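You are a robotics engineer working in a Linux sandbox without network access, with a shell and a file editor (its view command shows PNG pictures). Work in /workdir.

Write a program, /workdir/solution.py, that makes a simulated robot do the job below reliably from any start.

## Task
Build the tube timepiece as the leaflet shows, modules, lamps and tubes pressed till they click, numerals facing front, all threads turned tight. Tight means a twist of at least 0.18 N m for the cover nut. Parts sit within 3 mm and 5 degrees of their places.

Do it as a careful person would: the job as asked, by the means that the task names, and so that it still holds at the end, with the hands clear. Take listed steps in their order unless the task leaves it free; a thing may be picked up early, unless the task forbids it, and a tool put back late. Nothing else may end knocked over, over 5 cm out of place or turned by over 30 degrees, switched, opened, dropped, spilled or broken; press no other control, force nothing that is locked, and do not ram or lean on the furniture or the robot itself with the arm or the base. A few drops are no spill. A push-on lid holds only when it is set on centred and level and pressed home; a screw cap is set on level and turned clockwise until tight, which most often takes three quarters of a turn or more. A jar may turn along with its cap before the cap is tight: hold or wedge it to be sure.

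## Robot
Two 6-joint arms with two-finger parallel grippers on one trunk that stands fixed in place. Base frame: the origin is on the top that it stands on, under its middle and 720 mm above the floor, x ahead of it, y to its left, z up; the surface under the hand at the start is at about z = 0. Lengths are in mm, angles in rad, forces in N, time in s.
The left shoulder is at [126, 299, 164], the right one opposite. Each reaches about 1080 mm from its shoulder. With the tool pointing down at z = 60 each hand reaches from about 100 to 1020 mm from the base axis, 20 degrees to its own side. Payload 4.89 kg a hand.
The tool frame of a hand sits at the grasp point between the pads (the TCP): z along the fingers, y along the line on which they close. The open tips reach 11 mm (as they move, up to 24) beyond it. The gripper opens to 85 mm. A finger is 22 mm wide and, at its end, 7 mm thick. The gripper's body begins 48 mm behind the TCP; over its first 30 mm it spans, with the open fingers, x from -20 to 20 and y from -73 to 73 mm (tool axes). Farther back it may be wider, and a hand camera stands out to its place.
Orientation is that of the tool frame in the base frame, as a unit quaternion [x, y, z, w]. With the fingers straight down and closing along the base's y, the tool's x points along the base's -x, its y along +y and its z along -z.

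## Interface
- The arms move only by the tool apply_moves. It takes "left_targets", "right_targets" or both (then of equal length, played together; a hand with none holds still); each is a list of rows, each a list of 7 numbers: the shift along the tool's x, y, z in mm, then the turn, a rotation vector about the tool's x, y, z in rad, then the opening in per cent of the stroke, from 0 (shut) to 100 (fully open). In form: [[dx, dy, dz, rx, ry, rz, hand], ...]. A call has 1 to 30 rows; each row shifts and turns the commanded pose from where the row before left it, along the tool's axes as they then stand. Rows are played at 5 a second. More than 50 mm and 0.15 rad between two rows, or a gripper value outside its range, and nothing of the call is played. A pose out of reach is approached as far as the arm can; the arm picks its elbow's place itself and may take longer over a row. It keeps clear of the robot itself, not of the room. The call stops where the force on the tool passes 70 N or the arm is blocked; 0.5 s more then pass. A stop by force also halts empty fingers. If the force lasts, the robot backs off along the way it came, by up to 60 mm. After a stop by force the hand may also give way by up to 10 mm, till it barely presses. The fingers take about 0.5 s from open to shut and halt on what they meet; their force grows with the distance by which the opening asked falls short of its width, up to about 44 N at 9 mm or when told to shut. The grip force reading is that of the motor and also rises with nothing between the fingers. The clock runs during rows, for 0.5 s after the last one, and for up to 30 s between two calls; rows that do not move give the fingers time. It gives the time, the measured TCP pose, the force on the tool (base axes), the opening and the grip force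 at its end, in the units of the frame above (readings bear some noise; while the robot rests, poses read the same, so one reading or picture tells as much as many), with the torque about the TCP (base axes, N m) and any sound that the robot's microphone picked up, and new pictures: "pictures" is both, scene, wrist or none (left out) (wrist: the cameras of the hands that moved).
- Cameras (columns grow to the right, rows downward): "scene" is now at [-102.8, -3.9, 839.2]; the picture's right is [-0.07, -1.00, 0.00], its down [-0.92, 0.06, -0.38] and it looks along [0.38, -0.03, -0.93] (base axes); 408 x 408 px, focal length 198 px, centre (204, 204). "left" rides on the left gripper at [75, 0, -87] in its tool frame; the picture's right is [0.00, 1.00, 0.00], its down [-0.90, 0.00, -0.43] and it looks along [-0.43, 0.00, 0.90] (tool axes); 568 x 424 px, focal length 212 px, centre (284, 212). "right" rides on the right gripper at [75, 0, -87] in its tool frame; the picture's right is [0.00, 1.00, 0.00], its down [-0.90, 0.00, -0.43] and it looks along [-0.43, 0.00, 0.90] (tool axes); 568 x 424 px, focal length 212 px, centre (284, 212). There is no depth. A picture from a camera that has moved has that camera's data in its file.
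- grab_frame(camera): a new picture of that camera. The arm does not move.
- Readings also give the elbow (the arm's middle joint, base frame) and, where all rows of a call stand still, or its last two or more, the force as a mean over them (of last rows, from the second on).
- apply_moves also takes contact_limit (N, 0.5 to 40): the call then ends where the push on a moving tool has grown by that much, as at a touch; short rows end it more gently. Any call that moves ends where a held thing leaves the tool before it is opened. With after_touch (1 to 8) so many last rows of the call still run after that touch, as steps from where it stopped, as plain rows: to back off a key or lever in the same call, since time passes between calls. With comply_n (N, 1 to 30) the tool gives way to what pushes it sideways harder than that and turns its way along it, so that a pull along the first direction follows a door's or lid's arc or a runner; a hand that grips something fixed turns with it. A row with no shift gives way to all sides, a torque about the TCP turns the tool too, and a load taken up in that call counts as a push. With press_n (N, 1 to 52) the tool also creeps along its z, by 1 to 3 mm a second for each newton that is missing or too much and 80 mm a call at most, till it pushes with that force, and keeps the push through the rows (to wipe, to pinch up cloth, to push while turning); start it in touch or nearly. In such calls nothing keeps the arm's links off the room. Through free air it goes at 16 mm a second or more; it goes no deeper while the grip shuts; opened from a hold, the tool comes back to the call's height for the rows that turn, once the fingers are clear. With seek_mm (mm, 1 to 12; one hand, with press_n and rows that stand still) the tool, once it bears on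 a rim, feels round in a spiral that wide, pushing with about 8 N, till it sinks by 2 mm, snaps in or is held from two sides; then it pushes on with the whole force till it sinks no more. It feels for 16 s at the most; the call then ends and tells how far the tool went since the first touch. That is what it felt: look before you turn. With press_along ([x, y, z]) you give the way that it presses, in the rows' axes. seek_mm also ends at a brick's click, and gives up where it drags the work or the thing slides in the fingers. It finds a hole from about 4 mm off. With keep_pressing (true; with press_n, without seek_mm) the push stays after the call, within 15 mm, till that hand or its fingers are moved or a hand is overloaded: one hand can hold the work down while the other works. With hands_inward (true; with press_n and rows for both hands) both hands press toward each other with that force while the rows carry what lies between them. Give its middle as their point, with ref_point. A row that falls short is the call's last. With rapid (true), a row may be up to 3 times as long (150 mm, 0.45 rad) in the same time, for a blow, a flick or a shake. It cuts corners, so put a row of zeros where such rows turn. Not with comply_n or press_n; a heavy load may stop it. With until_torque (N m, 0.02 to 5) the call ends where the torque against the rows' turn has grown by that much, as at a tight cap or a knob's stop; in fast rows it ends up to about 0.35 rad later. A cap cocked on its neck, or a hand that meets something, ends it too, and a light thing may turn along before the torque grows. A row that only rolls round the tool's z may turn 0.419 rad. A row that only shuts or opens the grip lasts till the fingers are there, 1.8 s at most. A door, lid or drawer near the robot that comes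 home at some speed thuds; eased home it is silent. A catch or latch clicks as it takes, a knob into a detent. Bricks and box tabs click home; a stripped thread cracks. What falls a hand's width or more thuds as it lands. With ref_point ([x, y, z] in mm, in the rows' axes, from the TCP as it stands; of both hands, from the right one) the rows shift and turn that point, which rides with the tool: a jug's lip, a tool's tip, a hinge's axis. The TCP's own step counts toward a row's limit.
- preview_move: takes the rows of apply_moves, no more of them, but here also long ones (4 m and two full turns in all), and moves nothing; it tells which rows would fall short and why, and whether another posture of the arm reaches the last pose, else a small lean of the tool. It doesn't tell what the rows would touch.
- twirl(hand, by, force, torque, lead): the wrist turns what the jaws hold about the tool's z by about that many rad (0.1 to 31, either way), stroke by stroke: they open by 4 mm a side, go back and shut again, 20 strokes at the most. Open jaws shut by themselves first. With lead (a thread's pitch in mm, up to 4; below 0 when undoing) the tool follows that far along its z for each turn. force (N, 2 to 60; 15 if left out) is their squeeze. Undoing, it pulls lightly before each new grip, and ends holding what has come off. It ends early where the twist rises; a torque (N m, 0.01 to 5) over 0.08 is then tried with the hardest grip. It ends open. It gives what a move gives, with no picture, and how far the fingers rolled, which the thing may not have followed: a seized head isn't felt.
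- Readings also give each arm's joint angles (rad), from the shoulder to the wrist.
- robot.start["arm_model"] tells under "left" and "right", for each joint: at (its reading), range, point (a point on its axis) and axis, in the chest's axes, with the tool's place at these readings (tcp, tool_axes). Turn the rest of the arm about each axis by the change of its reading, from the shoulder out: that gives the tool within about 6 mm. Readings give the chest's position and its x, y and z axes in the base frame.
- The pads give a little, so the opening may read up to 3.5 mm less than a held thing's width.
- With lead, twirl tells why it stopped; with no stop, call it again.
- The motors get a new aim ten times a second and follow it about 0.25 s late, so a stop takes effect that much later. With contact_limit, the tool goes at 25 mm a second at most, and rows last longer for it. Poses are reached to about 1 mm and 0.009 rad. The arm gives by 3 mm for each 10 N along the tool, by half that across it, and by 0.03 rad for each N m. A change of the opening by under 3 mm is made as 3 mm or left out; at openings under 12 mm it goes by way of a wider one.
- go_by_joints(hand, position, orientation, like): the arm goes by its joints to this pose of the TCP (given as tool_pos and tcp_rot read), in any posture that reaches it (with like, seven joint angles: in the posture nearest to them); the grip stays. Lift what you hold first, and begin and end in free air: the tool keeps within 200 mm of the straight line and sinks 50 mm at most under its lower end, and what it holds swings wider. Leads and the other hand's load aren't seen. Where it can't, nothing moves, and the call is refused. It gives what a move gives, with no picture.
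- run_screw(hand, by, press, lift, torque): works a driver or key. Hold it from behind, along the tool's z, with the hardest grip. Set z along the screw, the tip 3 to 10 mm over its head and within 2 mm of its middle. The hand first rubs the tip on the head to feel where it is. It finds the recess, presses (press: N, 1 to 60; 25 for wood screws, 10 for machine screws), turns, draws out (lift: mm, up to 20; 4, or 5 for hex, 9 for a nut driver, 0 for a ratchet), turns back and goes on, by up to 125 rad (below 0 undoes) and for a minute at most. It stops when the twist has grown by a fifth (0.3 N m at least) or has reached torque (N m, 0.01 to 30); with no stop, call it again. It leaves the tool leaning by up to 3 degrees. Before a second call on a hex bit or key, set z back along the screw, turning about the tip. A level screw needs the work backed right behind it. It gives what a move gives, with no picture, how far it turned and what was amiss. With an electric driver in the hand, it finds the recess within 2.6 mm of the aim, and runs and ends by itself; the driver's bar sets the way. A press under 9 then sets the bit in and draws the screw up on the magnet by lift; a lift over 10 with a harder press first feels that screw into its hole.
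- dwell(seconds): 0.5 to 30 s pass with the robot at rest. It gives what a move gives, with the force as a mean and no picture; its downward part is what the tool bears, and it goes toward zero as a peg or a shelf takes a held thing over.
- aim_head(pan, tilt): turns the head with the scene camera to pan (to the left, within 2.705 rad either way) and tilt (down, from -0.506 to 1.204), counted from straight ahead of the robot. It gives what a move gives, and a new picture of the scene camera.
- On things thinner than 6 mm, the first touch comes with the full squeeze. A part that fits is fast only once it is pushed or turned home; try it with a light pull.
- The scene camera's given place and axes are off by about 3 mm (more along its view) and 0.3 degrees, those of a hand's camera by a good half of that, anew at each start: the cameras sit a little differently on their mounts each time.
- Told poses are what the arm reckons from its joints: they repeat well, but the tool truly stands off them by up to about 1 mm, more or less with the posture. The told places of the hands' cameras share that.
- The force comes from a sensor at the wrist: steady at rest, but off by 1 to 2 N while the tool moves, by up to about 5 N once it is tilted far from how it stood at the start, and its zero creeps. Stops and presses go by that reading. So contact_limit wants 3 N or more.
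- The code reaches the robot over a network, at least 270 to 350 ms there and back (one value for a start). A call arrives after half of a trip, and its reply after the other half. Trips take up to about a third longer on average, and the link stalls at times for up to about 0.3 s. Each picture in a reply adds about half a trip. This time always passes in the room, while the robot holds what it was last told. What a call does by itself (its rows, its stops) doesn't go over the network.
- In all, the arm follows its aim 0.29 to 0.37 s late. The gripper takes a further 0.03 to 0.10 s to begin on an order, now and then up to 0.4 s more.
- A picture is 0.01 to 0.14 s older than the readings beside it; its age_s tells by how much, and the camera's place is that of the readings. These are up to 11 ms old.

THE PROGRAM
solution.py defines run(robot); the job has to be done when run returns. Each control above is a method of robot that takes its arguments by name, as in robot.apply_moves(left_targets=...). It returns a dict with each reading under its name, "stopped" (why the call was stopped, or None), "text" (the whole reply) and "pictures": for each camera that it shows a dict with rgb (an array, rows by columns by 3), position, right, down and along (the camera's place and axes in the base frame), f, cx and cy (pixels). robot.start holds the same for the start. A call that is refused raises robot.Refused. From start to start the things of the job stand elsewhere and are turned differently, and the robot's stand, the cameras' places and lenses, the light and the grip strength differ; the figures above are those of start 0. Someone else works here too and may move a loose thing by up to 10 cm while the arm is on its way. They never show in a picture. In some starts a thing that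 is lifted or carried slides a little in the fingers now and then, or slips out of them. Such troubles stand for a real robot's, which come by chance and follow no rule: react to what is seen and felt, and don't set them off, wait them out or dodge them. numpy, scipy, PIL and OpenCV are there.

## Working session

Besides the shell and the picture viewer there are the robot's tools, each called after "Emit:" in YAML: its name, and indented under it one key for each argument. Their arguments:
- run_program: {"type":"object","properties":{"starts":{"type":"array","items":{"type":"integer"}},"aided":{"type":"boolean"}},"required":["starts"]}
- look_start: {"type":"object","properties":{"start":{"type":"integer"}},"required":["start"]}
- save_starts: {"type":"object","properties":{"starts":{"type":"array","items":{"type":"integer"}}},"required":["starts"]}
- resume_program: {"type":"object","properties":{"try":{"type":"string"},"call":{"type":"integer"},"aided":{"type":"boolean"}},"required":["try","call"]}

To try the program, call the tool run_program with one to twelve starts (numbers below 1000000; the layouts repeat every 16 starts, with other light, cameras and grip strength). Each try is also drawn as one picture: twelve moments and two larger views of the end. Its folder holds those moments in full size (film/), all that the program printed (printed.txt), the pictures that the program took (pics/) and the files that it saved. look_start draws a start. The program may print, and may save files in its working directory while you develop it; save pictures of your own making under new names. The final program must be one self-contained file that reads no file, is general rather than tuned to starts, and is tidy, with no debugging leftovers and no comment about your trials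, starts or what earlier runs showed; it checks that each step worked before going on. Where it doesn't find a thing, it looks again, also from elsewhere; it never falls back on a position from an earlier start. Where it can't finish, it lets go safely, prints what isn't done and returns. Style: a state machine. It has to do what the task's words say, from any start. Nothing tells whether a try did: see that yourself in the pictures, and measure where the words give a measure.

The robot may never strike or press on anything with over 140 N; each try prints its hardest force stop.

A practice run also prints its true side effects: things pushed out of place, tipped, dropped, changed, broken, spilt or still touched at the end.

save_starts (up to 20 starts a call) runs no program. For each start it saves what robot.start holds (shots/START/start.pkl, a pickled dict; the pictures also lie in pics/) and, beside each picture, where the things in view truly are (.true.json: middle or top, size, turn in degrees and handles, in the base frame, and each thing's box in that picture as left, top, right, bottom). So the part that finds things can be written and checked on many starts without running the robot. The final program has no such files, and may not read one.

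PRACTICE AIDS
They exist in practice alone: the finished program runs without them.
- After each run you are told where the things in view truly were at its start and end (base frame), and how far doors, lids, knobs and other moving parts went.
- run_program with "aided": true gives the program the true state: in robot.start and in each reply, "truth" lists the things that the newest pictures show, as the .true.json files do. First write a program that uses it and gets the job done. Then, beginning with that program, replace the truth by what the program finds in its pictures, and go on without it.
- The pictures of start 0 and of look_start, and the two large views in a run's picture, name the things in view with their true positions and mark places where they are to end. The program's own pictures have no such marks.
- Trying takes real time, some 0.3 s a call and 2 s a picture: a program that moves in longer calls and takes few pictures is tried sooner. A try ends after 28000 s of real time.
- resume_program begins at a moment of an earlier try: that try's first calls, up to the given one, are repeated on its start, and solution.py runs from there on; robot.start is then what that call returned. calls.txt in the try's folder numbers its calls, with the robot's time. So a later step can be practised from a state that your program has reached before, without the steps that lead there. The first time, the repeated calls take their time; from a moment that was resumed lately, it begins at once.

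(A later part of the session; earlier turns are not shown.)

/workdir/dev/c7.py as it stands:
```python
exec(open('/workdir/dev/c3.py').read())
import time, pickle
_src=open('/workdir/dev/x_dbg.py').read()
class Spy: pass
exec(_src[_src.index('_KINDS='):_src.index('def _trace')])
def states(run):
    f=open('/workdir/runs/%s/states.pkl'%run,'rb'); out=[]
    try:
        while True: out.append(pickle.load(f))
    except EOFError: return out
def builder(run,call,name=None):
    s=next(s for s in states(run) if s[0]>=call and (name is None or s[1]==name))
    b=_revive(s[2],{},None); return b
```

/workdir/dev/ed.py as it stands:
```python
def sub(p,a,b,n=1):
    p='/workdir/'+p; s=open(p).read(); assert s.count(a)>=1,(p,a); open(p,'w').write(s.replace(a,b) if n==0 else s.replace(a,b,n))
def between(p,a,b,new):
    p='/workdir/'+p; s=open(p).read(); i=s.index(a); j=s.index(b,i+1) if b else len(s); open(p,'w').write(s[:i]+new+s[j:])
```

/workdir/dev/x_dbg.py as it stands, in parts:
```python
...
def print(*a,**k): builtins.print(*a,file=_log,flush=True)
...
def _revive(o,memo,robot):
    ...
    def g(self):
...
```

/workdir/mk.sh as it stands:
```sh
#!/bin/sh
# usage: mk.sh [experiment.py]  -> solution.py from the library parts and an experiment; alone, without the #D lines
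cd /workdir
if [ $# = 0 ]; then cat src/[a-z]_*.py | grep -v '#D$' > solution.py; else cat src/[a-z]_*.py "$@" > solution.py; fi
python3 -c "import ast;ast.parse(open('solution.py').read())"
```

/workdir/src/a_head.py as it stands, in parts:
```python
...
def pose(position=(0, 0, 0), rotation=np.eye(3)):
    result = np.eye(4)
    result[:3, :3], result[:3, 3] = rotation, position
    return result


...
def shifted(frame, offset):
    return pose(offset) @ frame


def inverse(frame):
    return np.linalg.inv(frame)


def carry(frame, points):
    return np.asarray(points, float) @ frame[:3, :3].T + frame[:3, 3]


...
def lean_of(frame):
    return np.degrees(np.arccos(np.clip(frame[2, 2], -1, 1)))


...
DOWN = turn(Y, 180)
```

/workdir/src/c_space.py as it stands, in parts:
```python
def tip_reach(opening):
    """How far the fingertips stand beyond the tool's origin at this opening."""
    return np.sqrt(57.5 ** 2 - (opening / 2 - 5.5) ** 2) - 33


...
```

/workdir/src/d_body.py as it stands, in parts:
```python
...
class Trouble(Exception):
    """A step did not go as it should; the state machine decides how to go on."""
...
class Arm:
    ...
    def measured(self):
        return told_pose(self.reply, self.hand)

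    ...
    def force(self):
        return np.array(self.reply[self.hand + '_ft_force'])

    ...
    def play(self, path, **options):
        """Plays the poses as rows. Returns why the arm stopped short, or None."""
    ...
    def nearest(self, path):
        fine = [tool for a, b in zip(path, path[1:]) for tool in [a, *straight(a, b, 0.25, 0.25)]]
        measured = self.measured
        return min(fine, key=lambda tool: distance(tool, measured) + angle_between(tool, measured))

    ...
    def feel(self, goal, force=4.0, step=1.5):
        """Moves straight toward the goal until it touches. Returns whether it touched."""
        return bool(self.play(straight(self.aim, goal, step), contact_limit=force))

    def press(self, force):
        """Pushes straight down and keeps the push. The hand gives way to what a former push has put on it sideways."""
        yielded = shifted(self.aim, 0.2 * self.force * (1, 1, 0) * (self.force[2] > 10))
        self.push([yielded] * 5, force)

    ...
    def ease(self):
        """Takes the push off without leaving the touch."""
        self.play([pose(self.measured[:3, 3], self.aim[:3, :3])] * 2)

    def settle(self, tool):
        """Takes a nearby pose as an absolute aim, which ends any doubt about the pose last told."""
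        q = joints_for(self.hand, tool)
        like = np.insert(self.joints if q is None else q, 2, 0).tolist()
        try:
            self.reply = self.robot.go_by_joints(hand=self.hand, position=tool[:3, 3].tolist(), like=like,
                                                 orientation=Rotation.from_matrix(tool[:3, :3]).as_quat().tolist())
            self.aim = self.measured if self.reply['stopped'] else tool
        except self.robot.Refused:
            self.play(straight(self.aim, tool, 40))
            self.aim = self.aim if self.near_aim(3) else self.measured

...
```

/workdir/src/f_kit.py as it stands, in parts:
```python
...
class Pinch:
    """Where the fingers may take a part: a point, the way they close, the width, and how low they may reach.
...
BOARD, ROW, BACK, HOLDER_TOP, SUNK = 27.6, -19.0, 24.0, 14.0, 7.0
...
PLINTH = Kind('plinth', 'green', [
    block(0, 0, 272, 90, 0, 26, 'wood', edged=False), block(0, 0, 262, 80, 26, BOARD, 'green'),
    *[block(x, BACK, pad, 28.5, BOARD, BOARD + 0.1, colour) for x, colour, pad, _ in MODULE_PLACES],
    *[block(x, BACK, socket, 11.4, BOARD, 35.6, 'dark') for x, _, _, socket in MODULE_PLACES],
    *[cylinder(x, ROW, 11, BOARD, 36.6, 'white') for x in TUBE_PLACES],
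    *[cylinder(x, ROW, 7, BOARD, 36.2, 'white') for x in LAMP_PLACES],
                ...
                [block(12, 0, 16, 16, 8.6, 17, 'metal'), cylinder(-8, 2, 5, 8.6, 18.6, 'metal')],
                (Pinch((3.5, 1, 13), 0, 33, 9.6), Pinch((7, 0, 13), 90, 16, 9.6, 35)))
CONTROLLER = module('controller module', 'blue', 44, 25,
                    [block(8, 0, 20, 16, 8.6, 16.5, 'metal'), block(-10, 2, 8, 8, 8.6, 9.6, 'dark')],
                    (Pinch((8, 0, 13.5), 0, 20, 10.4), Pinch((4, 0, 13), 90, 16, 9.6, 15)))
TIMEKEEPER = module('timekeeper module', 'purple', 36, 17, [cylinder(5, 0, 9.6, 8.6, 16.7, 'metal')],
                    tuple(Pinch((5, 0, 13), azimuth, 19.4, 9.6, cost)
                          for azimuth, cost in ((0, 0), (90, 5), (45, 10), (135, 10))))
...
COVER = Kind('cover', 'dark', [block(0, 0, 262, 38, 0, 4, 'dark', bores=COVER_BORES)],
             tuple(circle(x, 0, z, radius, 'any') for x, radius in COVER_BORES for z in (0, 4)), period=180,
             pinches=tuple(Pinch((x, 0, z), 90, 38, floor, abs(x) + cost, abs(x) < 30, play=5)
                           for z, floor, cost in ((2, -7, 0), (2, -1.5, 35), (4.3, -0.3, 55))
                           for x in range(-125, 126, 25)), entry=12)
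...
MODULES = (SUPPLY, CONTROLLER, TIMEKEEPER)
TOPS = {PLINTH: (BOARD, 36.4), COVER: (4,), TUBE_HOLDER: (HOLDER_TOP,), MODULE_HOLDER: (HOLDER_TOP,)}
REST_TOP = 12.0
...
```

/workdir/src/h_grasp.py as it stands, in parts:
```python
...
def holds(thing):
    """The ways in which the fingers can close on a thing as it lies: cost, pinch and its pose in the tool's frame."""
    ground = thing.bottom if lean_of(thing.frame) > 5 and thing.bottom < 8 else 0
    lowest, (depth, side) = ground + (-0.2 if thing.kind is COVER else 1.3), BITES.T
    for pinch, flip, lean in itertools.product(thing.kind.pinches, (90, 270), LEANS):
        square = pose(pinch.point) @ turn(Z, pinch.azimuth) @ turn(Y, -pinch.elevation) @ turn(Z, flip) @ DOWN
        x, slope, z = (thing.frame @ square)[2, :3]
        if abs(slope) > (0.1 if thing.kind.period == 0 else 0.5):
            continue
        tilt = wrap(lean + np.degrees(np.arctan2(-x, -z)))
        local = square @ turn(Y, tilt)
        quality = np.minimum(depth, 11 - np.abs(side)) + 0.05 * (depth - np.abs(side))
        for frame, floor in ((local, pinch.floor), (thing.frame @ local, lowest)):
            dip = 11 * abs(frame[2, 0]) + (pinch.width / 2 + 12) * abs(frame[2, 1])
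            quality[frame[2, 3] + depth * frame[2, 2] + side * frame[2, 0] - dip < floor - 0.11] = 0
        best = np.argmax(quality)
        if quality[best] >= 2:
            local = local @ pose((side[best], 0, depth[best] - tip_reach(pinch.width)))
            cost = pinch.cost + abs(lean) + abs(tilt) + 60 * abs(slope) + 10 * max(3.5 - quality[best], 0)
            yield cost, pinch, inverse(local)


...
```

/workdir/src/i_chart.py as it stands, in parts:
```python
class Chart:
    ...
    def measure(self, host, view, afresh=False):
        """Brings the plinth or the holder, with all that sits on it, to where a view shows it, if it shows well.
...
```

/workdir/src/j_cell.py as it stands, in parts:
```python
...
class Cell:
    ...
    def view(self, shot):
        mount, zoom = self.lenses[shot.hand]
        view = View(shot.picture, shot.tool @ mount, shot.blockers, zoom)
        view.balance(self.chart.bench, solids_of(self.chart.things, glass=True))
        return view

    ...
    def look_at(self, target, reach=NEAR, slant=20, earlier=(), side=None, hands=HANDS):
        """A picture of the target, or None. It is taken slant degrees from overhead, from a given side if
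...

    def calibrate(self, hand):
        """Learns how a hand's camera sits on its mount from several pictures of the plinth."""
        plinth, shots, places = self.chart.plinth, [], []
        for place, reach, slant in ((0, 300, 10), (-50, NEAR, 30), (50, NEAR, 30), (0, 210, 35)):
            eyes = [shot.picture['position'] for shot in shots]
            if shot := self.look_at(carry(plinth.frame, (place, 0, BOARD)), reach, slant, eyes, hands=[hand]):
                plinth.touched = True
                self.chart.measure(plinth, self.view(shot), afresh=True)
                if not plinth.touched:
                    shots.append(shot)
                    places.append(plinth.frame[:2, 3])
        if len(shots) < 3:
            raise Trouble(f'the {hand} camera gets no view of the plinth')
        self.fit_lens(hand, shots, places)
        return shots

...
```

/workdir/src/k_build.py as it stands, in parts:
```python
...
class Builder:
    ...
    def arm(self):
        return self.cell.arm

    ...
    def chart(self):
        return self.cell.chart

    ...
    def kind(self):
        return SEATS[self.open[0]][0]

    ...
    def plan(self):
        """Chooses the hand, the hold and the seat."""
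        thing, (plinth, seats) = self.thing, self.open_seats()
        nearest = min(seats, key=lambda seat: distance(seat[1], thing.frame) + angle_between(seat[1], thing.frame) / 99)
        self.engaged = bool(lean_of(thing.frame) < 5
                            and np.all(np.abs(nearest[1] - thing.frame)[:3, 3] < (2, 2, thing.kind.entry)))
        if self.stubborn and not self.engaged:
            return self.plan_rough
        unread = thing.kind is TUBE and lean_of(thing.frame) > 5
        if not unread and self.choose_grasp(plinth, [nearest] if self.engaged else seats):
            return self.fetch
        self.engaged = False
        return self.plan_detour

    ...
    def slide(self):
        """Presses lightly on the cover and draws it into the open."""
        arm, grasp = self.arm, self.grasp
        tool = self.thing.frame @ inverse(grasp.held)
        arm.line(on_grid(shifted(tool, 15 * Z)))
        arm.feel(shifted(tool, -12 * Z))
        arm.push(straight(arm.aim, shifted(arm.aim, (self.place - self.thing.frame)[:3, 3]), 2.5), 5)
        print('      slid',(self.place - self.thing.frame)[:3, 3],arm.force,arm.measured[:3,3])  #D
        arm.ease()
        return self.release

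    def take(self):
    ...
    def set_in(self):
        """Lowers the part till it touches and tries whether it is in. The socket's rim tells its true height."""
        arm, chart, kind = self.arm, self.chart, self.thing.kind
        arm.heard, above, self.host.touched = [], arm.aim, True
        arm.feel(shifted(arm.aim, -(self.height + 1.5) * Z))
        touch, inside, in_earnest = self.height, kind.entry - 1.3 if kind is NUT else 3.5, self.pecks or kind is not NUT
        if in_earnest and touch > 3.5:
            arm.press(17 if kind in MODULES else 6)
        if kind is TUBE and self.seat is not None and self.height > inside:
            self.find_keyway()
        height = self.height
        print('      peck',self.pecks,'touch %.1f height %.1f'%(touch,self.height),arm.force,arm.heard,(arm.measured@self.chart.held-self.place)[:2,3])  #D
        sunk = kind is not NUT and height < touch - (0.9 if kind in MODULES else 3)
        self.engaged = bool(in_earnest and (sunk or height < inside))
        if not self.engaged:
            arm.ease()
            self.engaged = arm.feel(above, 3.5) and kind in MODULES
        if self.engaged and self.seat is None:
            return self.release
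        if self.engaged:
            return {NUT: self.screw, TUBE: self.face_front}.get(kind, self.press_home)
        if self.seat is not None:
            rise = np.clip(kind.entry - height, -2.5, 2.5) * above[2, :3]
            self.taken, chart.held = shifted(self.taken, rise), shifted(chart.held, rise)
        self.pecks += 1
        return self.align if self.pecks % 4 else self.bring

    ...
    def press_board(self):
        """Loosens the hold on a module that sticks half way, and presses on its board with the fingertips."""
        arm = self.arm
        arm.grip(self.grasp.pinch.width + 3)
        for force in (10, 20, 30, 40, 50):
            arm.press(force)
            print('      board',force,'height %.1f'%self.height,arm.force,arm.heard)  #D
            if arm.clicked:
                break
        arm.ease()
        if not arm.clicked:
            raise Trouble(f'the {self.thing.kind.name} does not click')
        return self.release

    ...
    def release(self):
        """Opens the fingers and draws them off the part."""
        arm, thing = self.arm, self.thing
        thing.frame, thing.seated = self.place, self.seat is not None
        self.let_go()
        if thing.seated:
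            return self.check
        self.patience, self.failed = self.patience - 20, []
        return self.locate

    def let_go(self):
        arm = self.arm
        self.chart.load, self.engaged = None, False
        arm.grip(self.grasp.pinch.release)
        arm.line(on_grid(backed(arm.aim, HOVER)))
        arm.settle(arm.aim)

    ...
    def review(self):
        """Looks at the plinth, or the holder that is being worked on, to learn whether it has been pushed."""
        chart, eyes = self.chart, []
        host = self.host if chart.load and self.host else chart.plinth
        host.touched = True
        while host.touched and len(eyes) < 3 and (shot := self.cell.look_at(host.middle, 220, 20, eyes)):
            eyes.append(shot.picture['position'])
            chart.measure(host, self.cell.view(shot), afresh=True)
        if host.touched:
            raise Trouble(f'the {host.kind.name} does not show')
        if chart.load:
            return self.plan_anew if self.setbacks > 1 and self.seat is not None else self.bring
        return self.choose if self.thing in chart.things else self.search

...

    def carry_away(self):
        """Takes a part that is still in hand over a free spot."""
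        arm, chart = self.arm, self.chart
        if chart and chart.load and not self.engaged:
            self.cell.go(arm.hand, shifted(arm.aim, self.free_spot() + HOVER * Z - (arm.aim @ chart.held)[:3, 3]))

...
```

```bash
cd /workdir; python3 - <<'E'
exec(open('/workdir/dev/ed.py').read())
sub('src/d_body.py','''        self.play([pose(self.measured[:3, 3], self.aim[:3, :3])] * 2)
''','''        for _ in range(3):
            self.play([pose(self.measured[:3, 3], self.aim[:3, :3])] * 2)
            if self.force[2] < 2.5:
                return

    def pull(self, goal):
        """Draws gently up toward the goal. Returns whether something holds the hand back."""
        self.ease()
        return self.feel(goal, 3.5) and self.feel(goal, 2.5)
''')
sub('src/k_build.py','''            arm.press(17 if kind in MODULES else 6)
''','''            arm.press(17 if kind in MODULES else 6)
            if kind in MODULES and 0.4 < touch - self.height < 1.2:
                arm.press(25)
''')
sub('src/k_build.py','''            arm.ease()
            self.engaged = arm.feel(above, 3.5) and kind in MODULES
''','''            self.engaged = arm.pull(above) and kind in MODULES
''')
sub('src/k_build.py','rise = np.clip(kind.entry - height, -2.5, 2.5)','rise = np.clip(kind.entry - (touch if kind in MODULES else height), -2.5, 2.5)')
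sub('src/k_build.py','''        chart, eyes = self.chart, []
        host = self.host if chart.load and self.host else chart.plinth
        host.touched = True
        while host.touched and len(eyes) < 3 and (shot := self.cell.look_at(host.middle, 220, 20, eyes)):
            eyes.append(shot.picture['position'])
            chart.measure(host, self.cell.view(shot), afresh=True)
        if host.touched:
            raise Trouble(f'the {host.kind.name} does not show')
        if chart.load:''','''        chart = self.chart
        self.cell.measure_afresh(self.host if chart.load and self.host else chart.plinth)
        if chart.load:''')
sub('src/j_cell.py','''    def calibrate(''','''    def measure_afresh(self, host):
        """Looks at the plinth or the holder from up to three sides, till it shows well."""
        host.touched, eyes = True, []
        while host.touched and len(eyes) < 3 and (shot := self.look_at(host.middle, 220, 20, eyes)):
            eyes.append(shot.picture['position'])
            self.chart.measure(host, self.view(shot), afresh=True)
        if host.touched:
            raise Trouble(f'the {host.kind.name} does not show')

    def calibrate(''')
between('src/k_build.py','''        arm = self.arm
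        arm.ease()
        start = arm.aim
        if arm.opening == 0 and not''','    def carry_away','''        arm, thing = self.arm, self.thing
        arm.ease()
        start, height = arm.aim, np.clip(self.height, 0, thing.kind.entry - 1)
        if arm.opening == 0 and not arm.pull(shifted(start, (thing.kind.entry + 5 - self.height) * Z)):
            self.engaged, self.pecks = False, self.pecks + 1
            return self.align
        arm.feel(start)
        self.let_go()
        self.cell.measure_afresh(self.host)
        thing.frame = shifted(self.place, height * Z)
        return self.plan

''')
sub('src/k_build.py','''        self.engaged = bool(lean_of(thing.frame) < 5
                            and np.all(np.abs(nearest[1] - thing.frame)[:3, 3] < (2, 2, thing.kind.entry)))
''','''        self.engaged = bool(lean_of(thing.frame) < 10
                            and np.all(np.abs(nearest[1] - thing.frame)[:3, 3] < (2.2, 2.2, thing.kind.entry)))
''')
sub('src/f_kit.py','TOPS = {PLINTH: (BOARD, 36.4)','TOPS = {PLINTH: (BOARD, 32.5, 36.4)')
sub('src/f_kit.py','(Pinch((3.5, 1, 13), 0, 33, 9.6), Pinch((7, 0, 13), 90, 16, 9.6, 35))','(Pinch((3.5, 1, 14.5), 0, 33, 9.6), Pinch((7, 0, 14.5), 90, 16, 9.6, 35))')
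sub('src/f_kit.py','(Pinch((8, 0, 13.5), 0, 20, 10.4), Pinch((4, 0, 13), 90, 16, 9.6, 15))','(Pinch((8, 0, 15), 0, 20, 10.4), Pinch((4, 0, 14.5), 90, 16, 9.6, 15))')
sub('src/f_kit.py','Pinch((5, 0, 13), azimuth, 19.4','Pinch((5, 0, 14.5), azimuth, 19.4')
sub('src/h_grasp.py','''0.05 * (depth - np.abs(side))
''','''0.05 * (depth - np.abs(side))
        if thing.kind in MODULES and pinch.firm:
            quality -= 0.3 * np.maximum(np.abs(side) - 2, 0)
''')
E
cat > dev/t22.py <<'E'
exec(open('/workdir/dev/c7.py').read())
for run in ('059_start10','058_start128','058_start113','058_start120','059_start1','059_start8','058_start119'):
    for s in states(run):
        if s[1]=='plan':
            b=_revive(s[2],{},None)
            if b.thing.kind in MODULES and s[0]<200:
                st=b.plan()
                while st.__name__!='fetch': st=st()
                G=b.grasp; g=inverse(G.held); tip=carry(g,tip_reach(G.pinch.width)*Z)
                print(run,s[0],b.thing.kind.name[:4],b.seat,G.pinch.point,G.pinch.azimuth,'cost %.0f lean %.0f'%(G.cost,lean_of(g@DOWN)),'tip',tip.round(1))
E
python3 dev/t22.py
```

```text
059_start10 71 supp 0 (3.5, 1, 14.5) 0 cost 17 lean 6 tip [ 3.5  3.4 10.7]
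059_start10 107 cont 1 (8, 0, 15) 0 cost 44 lean 6 tip [ 8.   0.4 11.5]
059_start10 166 cont 1 (8, 0, 15) 0 cost 3 lean 0 tip [ 8.   0.  10.5]
058_start128 69 supp 0 (3.5, 1, 14.5) 0 cost 48 lean 12 tip [ 3.5  3.6 12. ]
058_start128 106 cont 1 (8, 0, 15) 0 cost 3 lean 0 tip [ 8.   0.  10.5]
058_start128 143 time 2 (5, 0, 14.5) 0 cost 5 lean 0 tip [5.  0.  9.5]
058_start113 69 supp 0 (3.5, 1, 14.5) 0 cost 34 lean 10 tip [ 3.5  3.6 11.4]
058_start113 108 cont 1 (8, 0, 15) 0 cost 3 lean 0 tip [ 8.  -0.  10.5]
058_start113 158 time 2 (5, 0, 14.5) 0 cost 7 lean 2 tip [ 5.  -0.1 10. ]
058_start120 69 supp 0 (3.5, 1, 14.5) 0 cost 21 lean 4 tip [ 3.5  0.7 10.5]
058_start120 107 cont 1 (8, 0, 15) 0 cost 3 lean 0 tip [ 8.   0.  10.5]
058_start120 142 time 2 (5, 0, 14.5) 0 cost 44 lean 9 tip [ 5.  -1.5 11.2]
059_start1 84 supp 0 (3.5, 1, 14.5) 0 cost 36 lean 6 tip [ 3.5  3.4 10.7]
059_start1 88 supp 0 (3.5, 1, 14.5) 0 cost 39 lean 12 tip [ 3.5 -1.6 12. ]
059_start1 89 supp 0 (3.5, 1, 14.5) 0 cost 42 lean 6 tip [ 3.5  3.4 10.7]
059_start1 124 cont 1 (8, 0, 15) 0 cost 3 lean 0 tip [ 8.   0.  10.5]
059_start1 159 time 2 (5, 0, 14.5) 0 cost 5 lean 0 tip [5.  0.  9.5]
059_start8 69 supp 0 (3.5, 1, 14.5) 0 cost 23 lean 2 tip [ 3.5  1.1 10. ]
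059_start8 108 cont 1 (8, 0, 15) 0 cost 3 lean 0 tip [ 8.   0.  10.5]
059_start8 143 time 2 (5, 0, 14.5) 0 cost 42 lean 7 tip [ 5.  -3.4 10.9]
058_start119 69 supp 0 (3.5, 1, 14.5) 0 cost 4 lean 0 tip [3.5 1.  9.5]
058_start119 107 cont 1 (8, 0, 15) 0 cost 3 lean 0 tip [ 8.   0.  10.5]
058_start119 144 time 2 (5, 0, 14.5) 0 cost 5 lean 0 tip [5.  0.  9.5]
```

```bash
cd /workdir; python3 - <<'E'
exec(open('/workdir/dev/ed.py').read())
between('src/d_body.py','''        for _ in range(3):
            self.play([pose(''','    def settle(','''        for _ in range(3):
            before = self.force[2]
            self.play([pose(self.measured[:3, 3], self.aim[:3, :3])] * 2)
            if before - self.force[2] < 5:
                return

''')
sub('src/k_build.py','''            self.engaged = arm.pull(above) and kind in MODULES
''','''            arm.ease()
            self.engaged = arm.feel(above, 3.5) and kind in MODULES
''')
sub('src/k_build.py','''not arm.pull(shifted(start, (thing.kind.entry + 5 - self.height) * Z)):''','''not arm.feel(shifted(start, (thing.kind.entry + 5 - self.height) * Z), 3.5):''')
E
cat > dev/x_sets.py <<'E'
SETS=[[0,1,2,3,4,5]]; DROPS={COVER:3}; LATE=0.35
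E
./mk.sh dev/x_dbg.py dev/x_cdrop.py dev/x_sets.py
```

```text
(no output)
```

Emit:
run_program:
  starts: [1,2,3,5,6,7,9,10,11,12,26,106]
  aided: true

```text
start 1: the program ran to its end; ended at 1618 s after 667 calls; force stops 4, the hardest at 78 N; side effects: none; picture: runs/061_start1/film.png
truly, at the start (base frame, mm): clock plinth middle [186.0, -1.0, 26.0], turned 123.0 degrees; clock cover middle [402.0, -30.0, 14.0], turned -90.0 degrees; controller module middle [332.0, -283.0, 16.0], turned -88.0 degrees; timekeeper module middle [329.0, -205.0, 16.0], turned -88.0 degrees; digit tube middle [287.0, 326.0, 39.0], turned -70.0 degrees; digit tube middle [336.0, 344.0, 39.0], turned -35.0 degrees; digit tube middle [305.0, 279.0, 39.0], turned -90.0 degrees; digit tube middle [353.0, 297.0, 39.0], turned -60.0 degrees; digit tube middle [322.0, 232.0, 39.0], turned -110.0 degrees; digit tube middle [370.0, 250.0, 39.0], turned -55.0 degrees; dot lamp middle [339.0, 185.0, 29.0], turned -70.0 degrees; dot lamp middle [388.0, 203.0, 29.0], turned -70.0 degrees; leaflet middle [555.0, -100.0, 133.0], turned -88.0 degrees; leaflet middle [541.0, 345.0, 133.0], turned 90.0 degrees; yellow scrap tray middle [725.0, 420.0, 13.0], turned 90.0 degrees; cover rest middle [402.0, -30.0, 6.0], turned -90.0 degrees
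truly, at the end (base frame, mm): clock plinth middle [186.0, -1.0, 26.0], turned 123.0 degrees; cover spacer middle [136.0, 109.0, 34.0], turned -26.0 degrees; clock cover middle [401.0, -53.0, 14.0], turned -90.0 degrees; supply module middle [206.0, -77.0, 39.0], turned 124.0 degrees; controller module middle [165.0, -14.0, 38.0], turned 123.0 degrees; timekeeper module middle [127.0, 45.0, 38.0], turned 123.0 degrees; cover nut middle [276.0, -379.0, 8.0], turned -90.0 degrees; cover nut middle [195.0, -381.0, 8.0], turned -57.0 degrees; digit tube middle [287.0, 326.0, 39.0], turned -70.0 degrees; digit tube middle [336.0, 344.0, 39.0], turned -35.0 degrees; digit tube middle [305.0, 279.0, 39.0], turned -90.0 degrees; digit tube middle [353.0, 297.0, 39.0], turned -60.0 degrees; digit tube middle [322.0, 232.0, 39.0], turned -110.0 degrees

start 2: the program ran to its end; ended at 1990 s after 756 calls; force stops 0; side effects: none; picture: runs/061_start2/film.png
truly, at the start (base frame, mm): clock plinth middle [166.0, 194.0, 26.0], turned -34.0 degrees; cover spacer middle [197.0, -188.0, 6.0], turned -64.0 degrees; cover spacer middle [275.0, 38.0, 6.0], turned 17.0 degrees; clock cover middle [369.0, 299.0, 14.0], turned -98.0 degrees; supply module middle [371.0, -239.0, 10.0], turned -2.0 degrees; controller module middle [385.0, -62.0, 16.0], turned -96.0 degrees; timekeeper module middle [393.0, 16.0, 16.0], turned -96.0 degrees; cover nut middle [265.0, -6.0, 8.0], turned 139.0 degrees; cover nut middle [338.0, 91.0, 8.0], turned 15.0 degrees; digit tube middle [241.0, 574.0, 39.0], turned -90.0 degrees; digit tube middle [293.0, 574.0, 39.0], turned -55.0 degrees; digit tube middle [241.0, 524.0, 39.0], turned -110.0 degrees; digit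 tube middle [293.0, 524.0, 39.0], turned -80.0 degrees; digit tube middle [241.0, 474.0, 39.0], turned -130.0 degrees; digit tube middle [293.0, 474.0, 39.0], turned -75.0 degrees; dot lamp middle [241.0, 424.0, 29.0], turned -90.0 degrees
truly, at the end (base frame, mm): clock plinth middle [166.0, 194.0, 26.0], turned -34.0 degrees; clock cover middle [350.0, 309.0, 14.0], turned -97.0 degrees; supply module middle [117.0, 256.0, 39.0], turned -33.0 degrees; controller module middle [179.0, 214.0, 38.0], turned -33.0 degrees; digit tube middle [241.0, 574.0, 39.0], turned -90.0 degrees; digit tube middle [241.0, 524.0, 39.0], turned -110.0 degrees; digit tube middle [293.0, 524.0, 39.0], turned -80.0 degrees; digit tube middle [241.0, 474.0, 39.0], turned -130.0 degrees; digit tube middle [293.0, 474.0, 39.0], turned -75.0 degrees; dot lamp middle [241.0, 424.0, 29.0], turned -90.0 degrees; dot lamp middle [293.0, 424.0, 29.0], turned -90.0 degrees

start 3: the program ran to its end; ended at 1588 s after 633 calls; force stops 0; side effects: none; picture: runs/061_start3/film.png
truly, at the start (base frame, mm): clock plinth middle [220.0, 118.0, 26.0], turned 112.0 degrees; cover spacer middle [263.0, -60.0, 6.0], turned -37.0 degrees; clock cover middle [384.0, 94.0, 14.0], turned -98.0 degrees; supply module middle [405.0, -288.0, 17.0], turned -90.0 degrees; controller module middle [405.0, -218.0, 16.0], turned -90.0 degrees; timekeeper module middle [405.0, -140.0, 16.0], turned -90.0 degrees; cover nut middle [268.0, -101.0, 8.0], turned -23.0 degrees; cover nut middle [351.0, -192.0, 8.0], turned 67.0 degrees; digit tube middle [294.0, 445.0, 39.0], turned -74.0 degrees; digit tube middle [343.0, 460.0, 39.0], turned -39.0 degrees; digit tube middle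 [308.0, 397.0, 39.0], turned -94.0 degrees; digit tube middle [358.0, 412.0, 39.0], turned -64.0 degrees; digit tube middle [322.0, 349.0, 39.0], turned -114.0 degrees; digit tube middle [372.0, 364.0, 39.0], turned -59.0 degrees; dot lamp middle [336.0, 302.0, 29.0], turned -74.0 degrees; dot lamp middle [386.0, 316.0, 29.0], turned -74.0 degrees
truly, at the end (base frame, mm): clock plinth middle [220.0, 118.0, 26.0], turned 112.0 degrees; clock cover middle [387.0, 76.0, 14.0], turned -98.0 degrees; supply module middle [226.0, 40.0, 39.0], turned 113.0 degrees; controller module middle [197.0, 109.0, 38.0], turned 113.0 degrees; timekeeper module middle [171.0, 174.0, 38.0], turned 113.0 degrees; digit tube middle [294.0, 445.0, 39.0], turned -74.0 degrees; digit tube middle [343.0, 460.0, 39.0], turned -39.0 degrees; digit tube middle [358.0, 412.0, 39.0], turned -64.0 degrees; digit tube middle [372.0, 364.0, 39.0], turned -59.0 degrees

start 5: the program ran to its end; ended at 999 s after 436 calls; force stops 0; side effects: none; picture: runs/061_start5/film.png
truly, at the start (base frame, mm): clock plinth middle [130.0, -135.0, 26.0], turned 7.0 degrees; cover spacer middle [254.0, -12.0, 6.0], turned 118.0 degrees; clock cover middle [402.0, 20.0, 14.0], turned -90.0 degrees; supply module middle [335.0, -345.0, 17.0], turned -114.0 degrees; controller module middle [364.0, -281.0, 16.0], turned -114.0 degrees; timekeeper module middle [396.0, -210.0, 16.0], turned -114.0 degrees; cover nut middle [267.0, -430.0, 8.0], turned -86.0 degrees; digit tube middle [256.0, 310.0, 39.0], turned -98.0 degrees; digit tube middle [307.0, 302.0, 39.0], turned -63.0 degrees; digit tube middle [249.0, 260.0, 39.0], turned -118.0 degrees; digit tube middle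 [300.0, 253.0, 39.0], turned -88.0 degrees; digit tube middle [241.0, 211.0, 39.0], turned -138.0 degrees; digit tube middle [293.0, 203.0, 39.0], turned -83.0 degrees; dot lamp middle [286.0, 154.0, 29.0], turned -98.0 degrees; hood nut middle [725.0, 296.0, 125.0], turned 90.0 degrees; inlet hood middle [725.0, 230.0, 127.0], turned 90.0 degrees
truly, at the end (base frame, mm): clock plinth middle [130.0, -135.0, 26.0], turned 7.0 degrees; cover spacer middle [13.0, -167.0, 34.0], turned -129.0 degrees; cover spacer middle [251.0, -140.0, 34.0], turned -154.0 degrees; clock cover middle [402.0, 20.0, 14.0], turned -90.0 degrees; supply module middle [53.0, -120.0, 39.0], turned 7.0 degrees; controller module middle [128.0, -111.0, 38.0], turned 7.0 degrees; timekeeper module middle [197.0, -103.0, 38.0], turned 7.0 degrees; cover nut middle [208.0, 80.0, 8.0], turned -76.0 degrees; digit tube middle [293.0, 203.0, 39.0], turned -83.0 degrees; dot lamp middle [234.0, 162.0, 29.0], turned -98.0 degrees; dot lamp middle [286.0, 154.0, 29.0], turned -98.0 degrees

start 6: the program ran to its end; ended at 1314 s after 596 calls; force stops 0; side effects: none; picture: runs/061_start6/film.png
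truly, at the start (base frame, mm): clock plinth middle [178.0, 46.0, 26.0], turned -105.0 degrees; cover spacer middle [278.0, -310.0, 6.0], turned 114.0 degrees; clock cover middle [330.0, 38.0, 14.0], turned -95.0 degrees; supply module middle [354.0, -325.0, 17.0], turned -93.0 degrees; controller module middle [357.0, -255.0, 16.0], turned -93.0 degrees; timekeeper module middle [360.0, -177.0, 16.0], turned -93.0 degrees; cover nut middle [272.0, -222.0, 8.0], turned -80.0 degrees; digit tube middle [223.0, 408.0, 39.0], turned -90.0 degrees; digit tube middle [275.0, 408.0, 39.0], turned -55.0 degrees; digit tube middle [223.0, 358.0, 39.0], turned -110.0 degrees; digit tube middle [275.0, 358.0, 39.0], turned -80.0 degrees; digit tube middle [223.0, 308.0, 39.0], turned -130.0 degrees; digit tube middle [275.0, 308.0, 39.0], turned -75.0 degrees; dot lamp middle [275.0, 258.0, 29.0], turned -90.0 degrees; leaflet middle [494.0, -43.0, 133.0], turned -90.0 degrees; hood nut middle [675.0, 164.0, 125.0], turned 90.0 degrees
truly, at the end (base frame, mm): clock plinth middle [179.0, 46.0, 26.0], turned -105.0 degrees; cover spacer middle [130.0, -65.0, 34.0], turned -95.0 degrees; clock cover middle [303.0, 11.0, 10.0], turned -95.0 degrees; supply module middle [221.0, 112.0, 39.0], turned -106.0 degrees; controller module middle [202.0, 40.0, 38.0], turned -105.0 degrees; timekeeper module middle [184.0, -28.0, 38.0], turned -104.0 degrees; cover nut middle [272.0, -222.0, 8.0], turned -80.0 degrees; cover nut middle [203.0, -191.0, 8.0], turned 1.0 degrees; digit tube middle [223.0, 408.0, 39.0], turned -90.0 degrees; digit tube middle [275.0, 408.0, 39.0], turned -55.0 degrees; digit tube middle [223.0, 358.0, 39.0], turned -110.0 degrees; digit tube middle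 [275.0, 358.0, 39.0], turned -80.0 degrees; digit tube middle [223.0, 308.0, 39.0], turned -130.0 degrees; digit tube middle [275.0, 308.0, 39.0], turned -75.0 degrees

start 7: the program ran to its end; ended at 1406 s after 597 calls; force stops 0; side effects: none; picture: runs/061_start7/film.png
truly, at the start (base frame, mm): clock plinth middle [201.0, 44.0, 26.0], turned -40.0 degrees; cover spacer middle [308.0, -205.0, 6.0], turned 135.0 degrees; clock cover middle [398.0, 58.0, 14.0], turned -90.0 degrees; supply module middle [387.0, -346.0, 17.0], turned -83.0 degrees; controller module middle [379.0, -277.0, 16.0], turned -83.0 degrees; timekeeper module middle [371.0, -199.0, 16.0], turned -83.0 degrees; digit tube middle [342.0, 384.0, 39.0], turned -98.0 degrees; digit tube middle [394.0, 377.0, 39.0], turned -63.0 degrees; digit tube middle [335.0, 334.0, 39.0], turned -118.0 degrees; digit tube middle [387.0, 327.0, 39.0], turned -88.0 degrees; digit tube middle [328.0, 285.0, 39.0], turned -138.0 degrees; digit tube middle [380.0, 278.0, 39.0], turned -83.0 degrees; dot lamp middle [321.0, 235.0, 29.0], turned -98.0 degrees; dot lamp middle [373.0, 228.0, 29.0], turned -98.0 degrees; leaflet middle [553.0, -45.0, 133.0], turned -88.0 degrees; leaflet middle [541.0, 395.0, 133.0], turned 90.0 degrees
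truly, at the end (base frame, mm): clock plinth middle [201.0, 44.0, 26.0], turned -40.0 degrees; clock cover middle [189.0, 30.0, 42.0], turned -40.0 degrees; supply module middle [159.0, 111.0, 39.0], turned -40.0 degrees; controller module middle [217.0, 63.0, 38.0], turned -40.0 degrees; timekeeper module middle [270.0, 18.0, 38.0], turned -40.0 degrees; digit tube middle [342.0, 384.0, 39.0], turned -98.0 degrees; digit tube middle [335.0, 334.0, 39.0], turned -118.0 degrees; digit tube middle [387.0, 327.0, 39.0], turned -88.0 degrees; digit tube middle [380.0, 278.0, 39.0], turned -83.0 degrees; dot lamp middle [373.0, 228.0, 29.0], turned -98.0 degrees

start 9: the program ran to its end; ended at 1602 s after 649 calls; force stops 0; side effects: none; picture: runs/061_start9/film.png
truly, at the start (base frame, mm): clock plinth middle [171.0, -100.0, 26.0], turned 63.0 degrees; clock cover middle [402.0, 20.0, 14.0], turned -90.0 degrees; supply module middle [405.0, -338.0, 17.0], turned -90.0 degrees; controller module middle [405.0, -268.0, 16.0], turned -90.0 degrees; timekeeper module middle [405.0, -190.0, 16.0], turned -90.0 degrees; cover nut middle [349.0, -331.0, 8.0], turned -14.0 degrees; cover nut middle [331.0, -206.0, 8.0], turned -64.0 degrees; digit tube middle [316.0, 226.0, 39.0], turned -58.0 degrees; dot lamp middle [331.0, 178.0, 29.0], turned -73.0 degrees; leaflet middle [541.0, 395.0, 133.0], turned 90.0 degrees; hood nut middle [725.0, 296.0, 125.0], turned 90.0 degrees; leaflet middle [539.0, -50.0, 133.0], turned -90.0 degrees; inlet hood middle [725.0, 230.0, 127.0], turned 90.0 degrees; fleece cassette middle [725.0, 230.0, 100.0], turned 90.0 degrees; new cassette middle [725.0, 230.0, 80.0], turned 90.0 degrees; hood nut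 middle [725.0, 164.0, 125.0], turned 90.0 degrees
truly, at the end (base frame, mm): clock plinth middle [171.0, -100.0, 26.0], turned 62.0 degrees; clock cover middle [388.0, 26.0, 10.0], turned -90.0 degrees; supply module middle [115.0, -155.0, 39.0], turned 62.0 degrees; controller module middle [150.0, -88.0, 38.0], turned 63.0 degrees; timekeeper module middle [182.0, -26.0, 38.0], turned 63.0 degrees; cover nut middle [331.0, -206.0, 8.0], turned -64.0 degrees; dot lamp middle [331.0, 178.0, 29.0], turned -73.0 degrees; cover rest middle [404.0, 29.0, 6.0], turned -90.0 degrees; leaflet middle [539.0, -50.0, 133.0], turned -90.0 degrees; tube holder middle [284.0, 242.0, 7.0], turned -73.0 degrees; module holder middle [405.0, -265.0, 7.0], turned -90.0 degrees; new cassette middle [725.0, 230.0, 80.0], turned 90.0 degrees; fleece cassette middle [725.0, 230.0, 100.0], turned 90.0 degrees; inlet hood middle [725.0, 230.0, 127.0], turned 90.0 degrees; leaflet middle [541.0, 395.0, 133.0], turned 90.0 degrees
ng_on
    known, firm = {}, [hold for hold in holds(Thing(kind, places[0][1])) if hold[1].firm]
                                                          ~~~~~~^^^
IndexError: list index out of range

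start 10: the program ran to its end; ended at 1401 s after 609 calls; force stops 0; side effects: none; picture: runs/061_start10/film.png
truly, at the start (base frame, mm): clock plinth middle [174.0, 244.0, 26.0], turned 7.0 degrees; cover spacer middle [246.0, 517.0, 6.0], turned 153.0 degrees; clock cover middle [331.0, 553.0, 14.0], turned -83.0 degrees; supply module middle [355.0, 112.0, 17.0], turned -90.0 degrees; controller module middle [355.0, 182.0, 16.0], turned -90.0 degrees; timekeeper module middle [355.0, 260.0, 16.0], turned -90.0 degrees; cover nut middle [179.0, 445.0, 8.0], turned 152.0 degrees; digit tube middle [201.0, 836.0, 39.0], turned -115.0 degrees; digit tube middle [248.0, 814.0, 39.0], turned -80.0 degrees; digit tube middle [179.0, 791.0, 39.0], turned -135.0 degrees; digit tube middle [226.0, 769.0, 39.0], turned -105.0 degrees; digit tube middle [158.0, 746.0, 39.0], turned -155.0 degrees; digit tube middle [205.0, 724.0, 39.0], turned -100.0 degrees; dot lamp middle [184.0, 679.0, 29.0], turned -115.0 degrees; leaflet middle [491.0, 845.0, 133.0], turned 90.0 degrees; leaflet middle [491.0, -40.0, 133.0], turned 90.0 degrees
truly, at the end (base frame, mm): clock plinth middle [173.0, 247.0, 26.0], turned 8.0 degrees; cover spacer middle [295.0, 245.0, 34.0], turned -81.0 degrees; clock cover middle [176.0, 229.0, 42.0], turned 8.0 degrees; supply module middle [96.0, 260.0, 39.0], turned 7.0 degrees; controller module middle [170.0, 271.0, 38.0], turned 8.0 degrees; timekeeper module middle [239.0, 280.0, 38.0], turned 8.0 degrees; digit tube middle [201.0, 836.0, 39.0], turned -115.0 degrees; digit tube middle [248.0, 814.0, 39.0], turned -80.0 degrees; digit tube middle [179.0, 791.0, 39.0], turned -135.0 degrees; digit tube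 middle [226.0, 769.0, 39.0], turned -105.0 degrees; digit tube middle [158.0, 746.0, 39.0], turned -155.0 degrees; digit tube middle [205.0, 724.0, 39.0], turned -100.0 degrees

start 11: the program ran to its end; ended at 1378 s after 603 calls; force stops 0; side effects: none; picture: runs/061_start11/film.png
truly, at the start (base frame, mm): clock plinth middle [191.0, 155.0, 26.0], turned 77.0 degrees; cover spacer middle [339.0, -219.0, 6.0], turned 66.0 degrees; clock cover middle [352.0, -6.0, 14.0], turned -112.0 degrees; supply module middle [407.0, -372.0, 17.0], turned -89.0 degrees; controller module middle [407.0, -302.0, 16.0], turned -89.0 degrees; timekeeper module middle [406.0, -224.0, 16.0], turned -89.0 degrees; cover nut middle [311.0, -327.0, 8.0], turned 86.0 degrees; digit tube middle [310.0, 405.0, 39.0], turned -84.0 degrees; digit tube middle [361.0, 410.0, 39.0], turned -49.0 degrees; digit tube middle [315.0, 355.0, 39.0], turned -104.0 degrees; digit tube middle [367.0, 361.0, 39.0], turned -74.0 degrees; digit tube middle [321.0, 305.0, 39.0], turned -124.0 degrees; digit tube middle [373.0, 311.0, 39.0], turned -69.0 degrees; dot lamp middle [327.0, 256.0, 29.0], turned -84.0 degrees; dot lamp middle [326.0, 161.0, 6.0], turned -133.0 degrees; leaflet middle [539.0, -50.0, 133.0], turned -90.0 degrees
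truly, at the end (base frame, mm): clock plinth middle [191.0, 155.0, 26.0], turned 77.0 degrees; cover spacer middle [236.0, 268.0, 34.0], turned 16.0 degrees; clock cover middle [210.0, 151.0, 42.0], turned 77.0 degrees; supply module middle [152.0, 87.0, 39.0], turned 77.0 degrees; controller module middle [168.0, 160.0, 38.0], turned 77.0 degrees; timekeeper module middle [183.0, 228.0, 38.0], turned 77.0 degrees; cover nut middle [100.0, -142.0, 8.0], turned -72.0 degrees

start 12: the program ran to its end; ended at 1084 s after 498 calls; force stops 0; side effects: none; picture: runs/061_start12/film.png
truly, at the start (base frame, mm): clock plinth middle [147.0, 9.0, 26.0], turned -85.0 degrees; cover spacer middle [236.0, 187.0, 6.0], turned -174.0 degrees; clock cover middle [369.0, 82.0, 14.0], turned -80.0 degrees; timekeeper module middle [398.0, -89.0, 9.0], turned 1.0 degrees; digit tube middle [266.0, 397.0, 39.0], turned -66.0 degrees; digit tube middle [313.0, 418.0, 39.0], turned -31.0 degrees; digit tube middle [286.0, 351.0, 39.0], turned -86.0 degrees; digit tube middle [334.0, 373.0, 39.0], turned -56.0 degrees; digit tube middle [307.0, 306.0, 39.0], turned -106.0 degrees; digit tube middle [354.0, 327.0, 39.0], turned -51.0 degrees; dot lamp middle [327.0, 260.0, 29.0], turned -66.0 degrees; dot lamp middle [375.0, 282.0, 29.0], turned -66.0 degrees; leaflet middle [539.0, -50.0, 133.0], turned -90.0 degrees; inlet hood middle [725.0, 230.0, 127.0], turned 90.0 degrees; fleece cassette middle [725.0, 230.0, 100.0], turned 90.0 degrees; new cassette middle [725.0, 230.0, 80.0], turned 90.0 degrees
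truly, at the end (base frame, mm): clock plinth middle [147.0, 9.0, 26.0], turned -85.0 degrees; cover spacer middle [138.0, -112.0, 34.0], turned -8.0 degrees; clock cover middle [343.0, 70.0, 10.0], turned -79.0 degrees; supply module middle [165.0, 86.0, 39.0], turned -85.0 degrees; controller module middle [171.0, 12.0, 38.0], turned -85.0 degrees; timekeeper module middle [177.0, -58.0, 38.0], turned -85.0 degrees; digit tube middle [266.0, 397.0, 39.0], turned -66.0 degrees; digit tube middle [313.0, 418.0, 39.0], turned -31.0 degrees; digit tube middle [286.0, 351.0, 39.0], turned -86.0 degrees; digit tube middle [334.0, 373.0, 39.0], turned -56.0 degrees; digit tube middle [307.0, 306.0, 39.0], turned -106.0 degrees; digit tube middle [354.0, 327.0, 39.0], turned -51.0 degrees; dot lamp middle [327.0, 260.0, 29.0], turned -66.0 degrees; dot lamp middle [375.0, 282.0, 29.0], turned -66.0 degrees

start 26: the program ran to its end; ended at 1558 s after 637 calls; force stops 0; side effects: none; picture: runs/061_start26/film.png
truly, at the start (base frame, mm): clock plinth middle [174.0, 244.0, 26.0], turned 7.0 degrees; cover spacer middle [246.0, 517.0, 6.0], turned 153.0 degrees; cover spacer middle [141.0, 486.0, 6.0], turned 94.0 degrees; clock cover middle [331.0, 553.0, 14.0], turned -83.0 degrees; supply module middle [355.0, 112.0, 17.0], turned -90.0 degrees; controller module middle [355.0, 182.0, 16.0], turned -90.0 degrees; timekeeper module middle [355.0, 260.0, 16.0], turned -90.0 degrees; cover nut middle [179.0, 445.0, 8.0], turned 152.0 degrees; digit tube middle [200.0, 836.0, 39.0], turned -115.0 degrees; digit tube middle [247.0, 814.0, 39.0], turned -80.0 degrees; digit tube middle [179.0, 791.0, 39.0], turned -135.0 degrees; digit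 tube middle [226.0, 769.0, 39.0], turned -105.0 degrees; digit tube middle [158.0, 746.0, 39.0], turned -155.0 degrees; digit tube middle [205.0, 724.0, 39.0], turned -100.0 degrees; dot lamp middle [136.0, 701.0, 29.0], turned -115.0 degrees; dot lamp middle [184.0, 679.0, 29.0], turned -115.0 degrees
truly, at the end (base frame, mm): clock plinth middle [175.0, 245.0, 26.0], turned 8.0 degrees; clock cover middle [312.0, 574.0, 9.0], turned -83.0 degrees; supply module middle [97.0, 258.0, 39.0], turned 7.0 degrees; controller module middle [172.0, 269.0, 38.0], turned 8.0 degrees; timekeeper module middle [241.0, 278.0, 38.0], turned 9.0 degrees; digit tube middle [179.0, 791.0, 39.0], turned -135.0 degrees; digit tube middle [226.0, 769.0, 39.0], turned -105.0 degrees; digit tube middle [158.0, 746.0, 39.0], turned -155.0 degrees; digit tube middle [205.0, 724.0, 39.0], turned -100.0 degrees; dot lamp middle [136.0, 701.0, 29.0], turned -115.0 degrees; dot lamp middle [184.0, 679.0, 29.0], turned -115.0 degrees

start 106: the program ran to its end; ended at 1180 s after 516 calls; force stops 0; side effects: none; picture: runs/061_start106/film.png
truly, at the start (base frame, mm): clock plinth middle [174.0, 244.0, 26.0], turned 7.0 degrees; cover spacer middle [246.0, 517.0, 6.0], turned 153.0 degrees; clock cover middle [331.0, 553.0, 14.0], turned -83.0 degrees; supply module middle [355.0, 112.0, 17.0], turned -90.0 degrees; controller module middle [355.0, 182.0, 16.0], turned -90.0 degrees; timekeeper module middle [355.0, 260.0, 16.0], turned -90.0 degrees; digit tube middle [201.0, 836.0, 39.0], turned -115.0 degrees; digit tube middle [248.0, 814.0, 39.0], turned -80.0 degrees; digit tube middle [179.0, 791.0, 39.0], turned -135.0 degrees; digit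 tube middle [226.0, 769.0, 39.0], turned -105.0 degrees; digit tube middle [158.0, 746.0, 39.0], turned -155.0 degrees; digit tube middle [205.0, 724.0, 39.0], turned -100.0 degrees; dot lamp middle [184.0, 679.0, 29.0], turned -115.0 degrees; leaflet middle [491.0, -40.0, 133.0], turned 90.0 degrees; leaflet middle [491.0, 845.0, 133.0], turned 90.0 degrees; whale spine middle [655.0, -14.0, 64.0], turned 90.0 degrees
truly, at the end (base frame, mm): clock plinth middle [174.0, 244.0, 26.0], turned 8.0 degrees; cover spacer middle [58.0, 210.0, 34.0], turned 37.0 degrees; clock cover middle [177.0, 226.0, 42.0], turned -172.0 degrees; supply module middle [97.0, 258.0, 39.0], turned 7.0 degrees; controller module middle [171.0, 268.0, 38.0], turned 8.0 degrees; cover nut middle [36.0, 105.0, 8.0], turned -36.0 degrees; digit tube middle [158.0, 746.0, 39.0], turned -155.0 degrees
```

```bash
cd /workdir; python3 dev/dsum.py 061 | cut -c1-230
```

```text
== 061_start1
== 061_start2
== 061_start3
== 061_start5
== 061_start6
== 061_start7
   L307 cover: 275,68,2,-41,0 S loc(t0.80) R loc(t0.82) take
   L336 cover: 162,-2,28,111,16 S loc(t16.70) take
   L355 cover: 189,28,54,-38,0 S loc(t0.78) take !cover_does_not_go_home CHECK
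== 061_start9
== 061_start10
   L310 cover: 285,290,32,75,13 S loc(t13.78) take
   L331 cover: 212,235,42,36,13 S loc(t14.75) take
   L352 cover: 195,199,34,-105,15 S loc(t15.70) take CHECK
== 061_start11
   L342 cover: 266,105,2,-105,0 S loc(t0.85) take
   L363 cover: 271,127,2,-98,0 S loc(t0.85) take
   L382 cover: 260,133,2,-102,0 S loc(t0.80) R loc(t0.83) take CHECK
== 061_start12
== 061_start26
== 061_start106
   L172 REAL: 246,517,6,164,0 S loc(t0.82) take CHECK S loc(t0.55) S loc(t2.72) take
   L254 cover: 262,390,40,165,17 S loc(t17.77) take
   L276 cover: 223,316,2,-172,0 S loc(t0.80) take down loc(t0.79) take
   L307 cover: 184,182,28,-22,15 S loc(t16.74) take CHECK
```

```bash
cd /workdir; n=$(grep -n "cover 0\.\|\[locate\].* cover " runs/061_start5/log.txt | head -1 | cut -d: -f1); grep -n "cover" runs/061_start5/log.txt | cut -c1-170 | head -24; grep -n "passed its limit" runs/061_start1/log.txt | cut -c1-120
```

```text
25:      cover 0.67 [400.  21.  14.] y90 t0
50:      cover 0.13 [ 101. -224.    2.] y87 t0
86:      cover 0.78 [400.  20.  14.] y90 t0
112:      cover 0.67 [401.  21.  14.] y90 t0
138:      cover 0.02 [ 355. -303.   14.] y120 t0
146:      TRUE cover spacer off(tool) [ 0.3 -0.3 -0.9] dyaw 109 tilt 1/1
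150:      TRUE cover spacer off(tool) [-0.1 -0.5  0.1] dyaw 109 tilt 1/1
164:      cover 0.69 [408.  25.   8.] y91 t3
172:      TRUE cover spacer off(tool) [-0.3  0.2 -0.4] dyaw 118 tilt 1/0
176:      TRUE cover spacer off(tool) [-0.1 -0.4 -0.4] dyaw 118 tilt 1/0
187:      UNCHARTED cover [([402.0, 20.0, 14.0], -90.0, 0)]
189:      cover 0.68 [402.  21.  14.] y90 t0
191:      cover 0.68 [402.  21.  14.] y90 t0
192:[locate] t 543.0 call 265 cpu 12.2 cover [408.08  24.88   5.54] y91 t3 m0.69
194:      cover 0.75 [402.  20.  14.] y90 t0
196:      cover 0.72 [401.  20.  14.] y90 t0
198:      cover 0.63 [400.  21.  14.] y90 t0
200:      cover 0.82 [401.  21.  14.] y90 t0
202:      cover 0.05 [223. 392.   2.] y49 t0
204:      cover 0.17 [232. -56.   2.] y144 t0
206:      cover 0.76 [399.  21.  14.] y90 t0
208:      cover 0.00 [ 45. 119.  14.] y90 t0
210:      cover 0.07 [236. 130.  14.] y146 t0
212:      cover 0.07 [230. 242.   2.] y76 t0
2:      ! apply_moves 8 stopped in row 5 (left hand): the force on the tool passed its limit at 70 N (the readings are f
4:prepare: the left arm stopped short: stopped in row 5 (left hand): the force on the tool passed its limit at 70 N (the
6:      ! apply_moves 11 stopped in row 3 (left hand): the force on the tool passed its limit at 78 N (the readings are 
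8:prepare: the left arm stopped short: stopped in row 3 (left hand): the force on the tool passed its limit at 78 N (the
10:      ! apply_moves 14 stopped in row 3 (left hand): the force on the tool passed its limit at 75 N (the readings are
12:prepare: the left arm stopped short: stopped in row 3 (left hand): the force on the tool passed its limit at 75 N (th
14:      ! apply_moves 17 stopped in row 3 (left hand): the force on the tool passed its limit at 76 N (the readings are
16:prepare: the left arm stopped short: stopped in row 3 (left hand): the force on the tool passed its limit at 76 N (th
```

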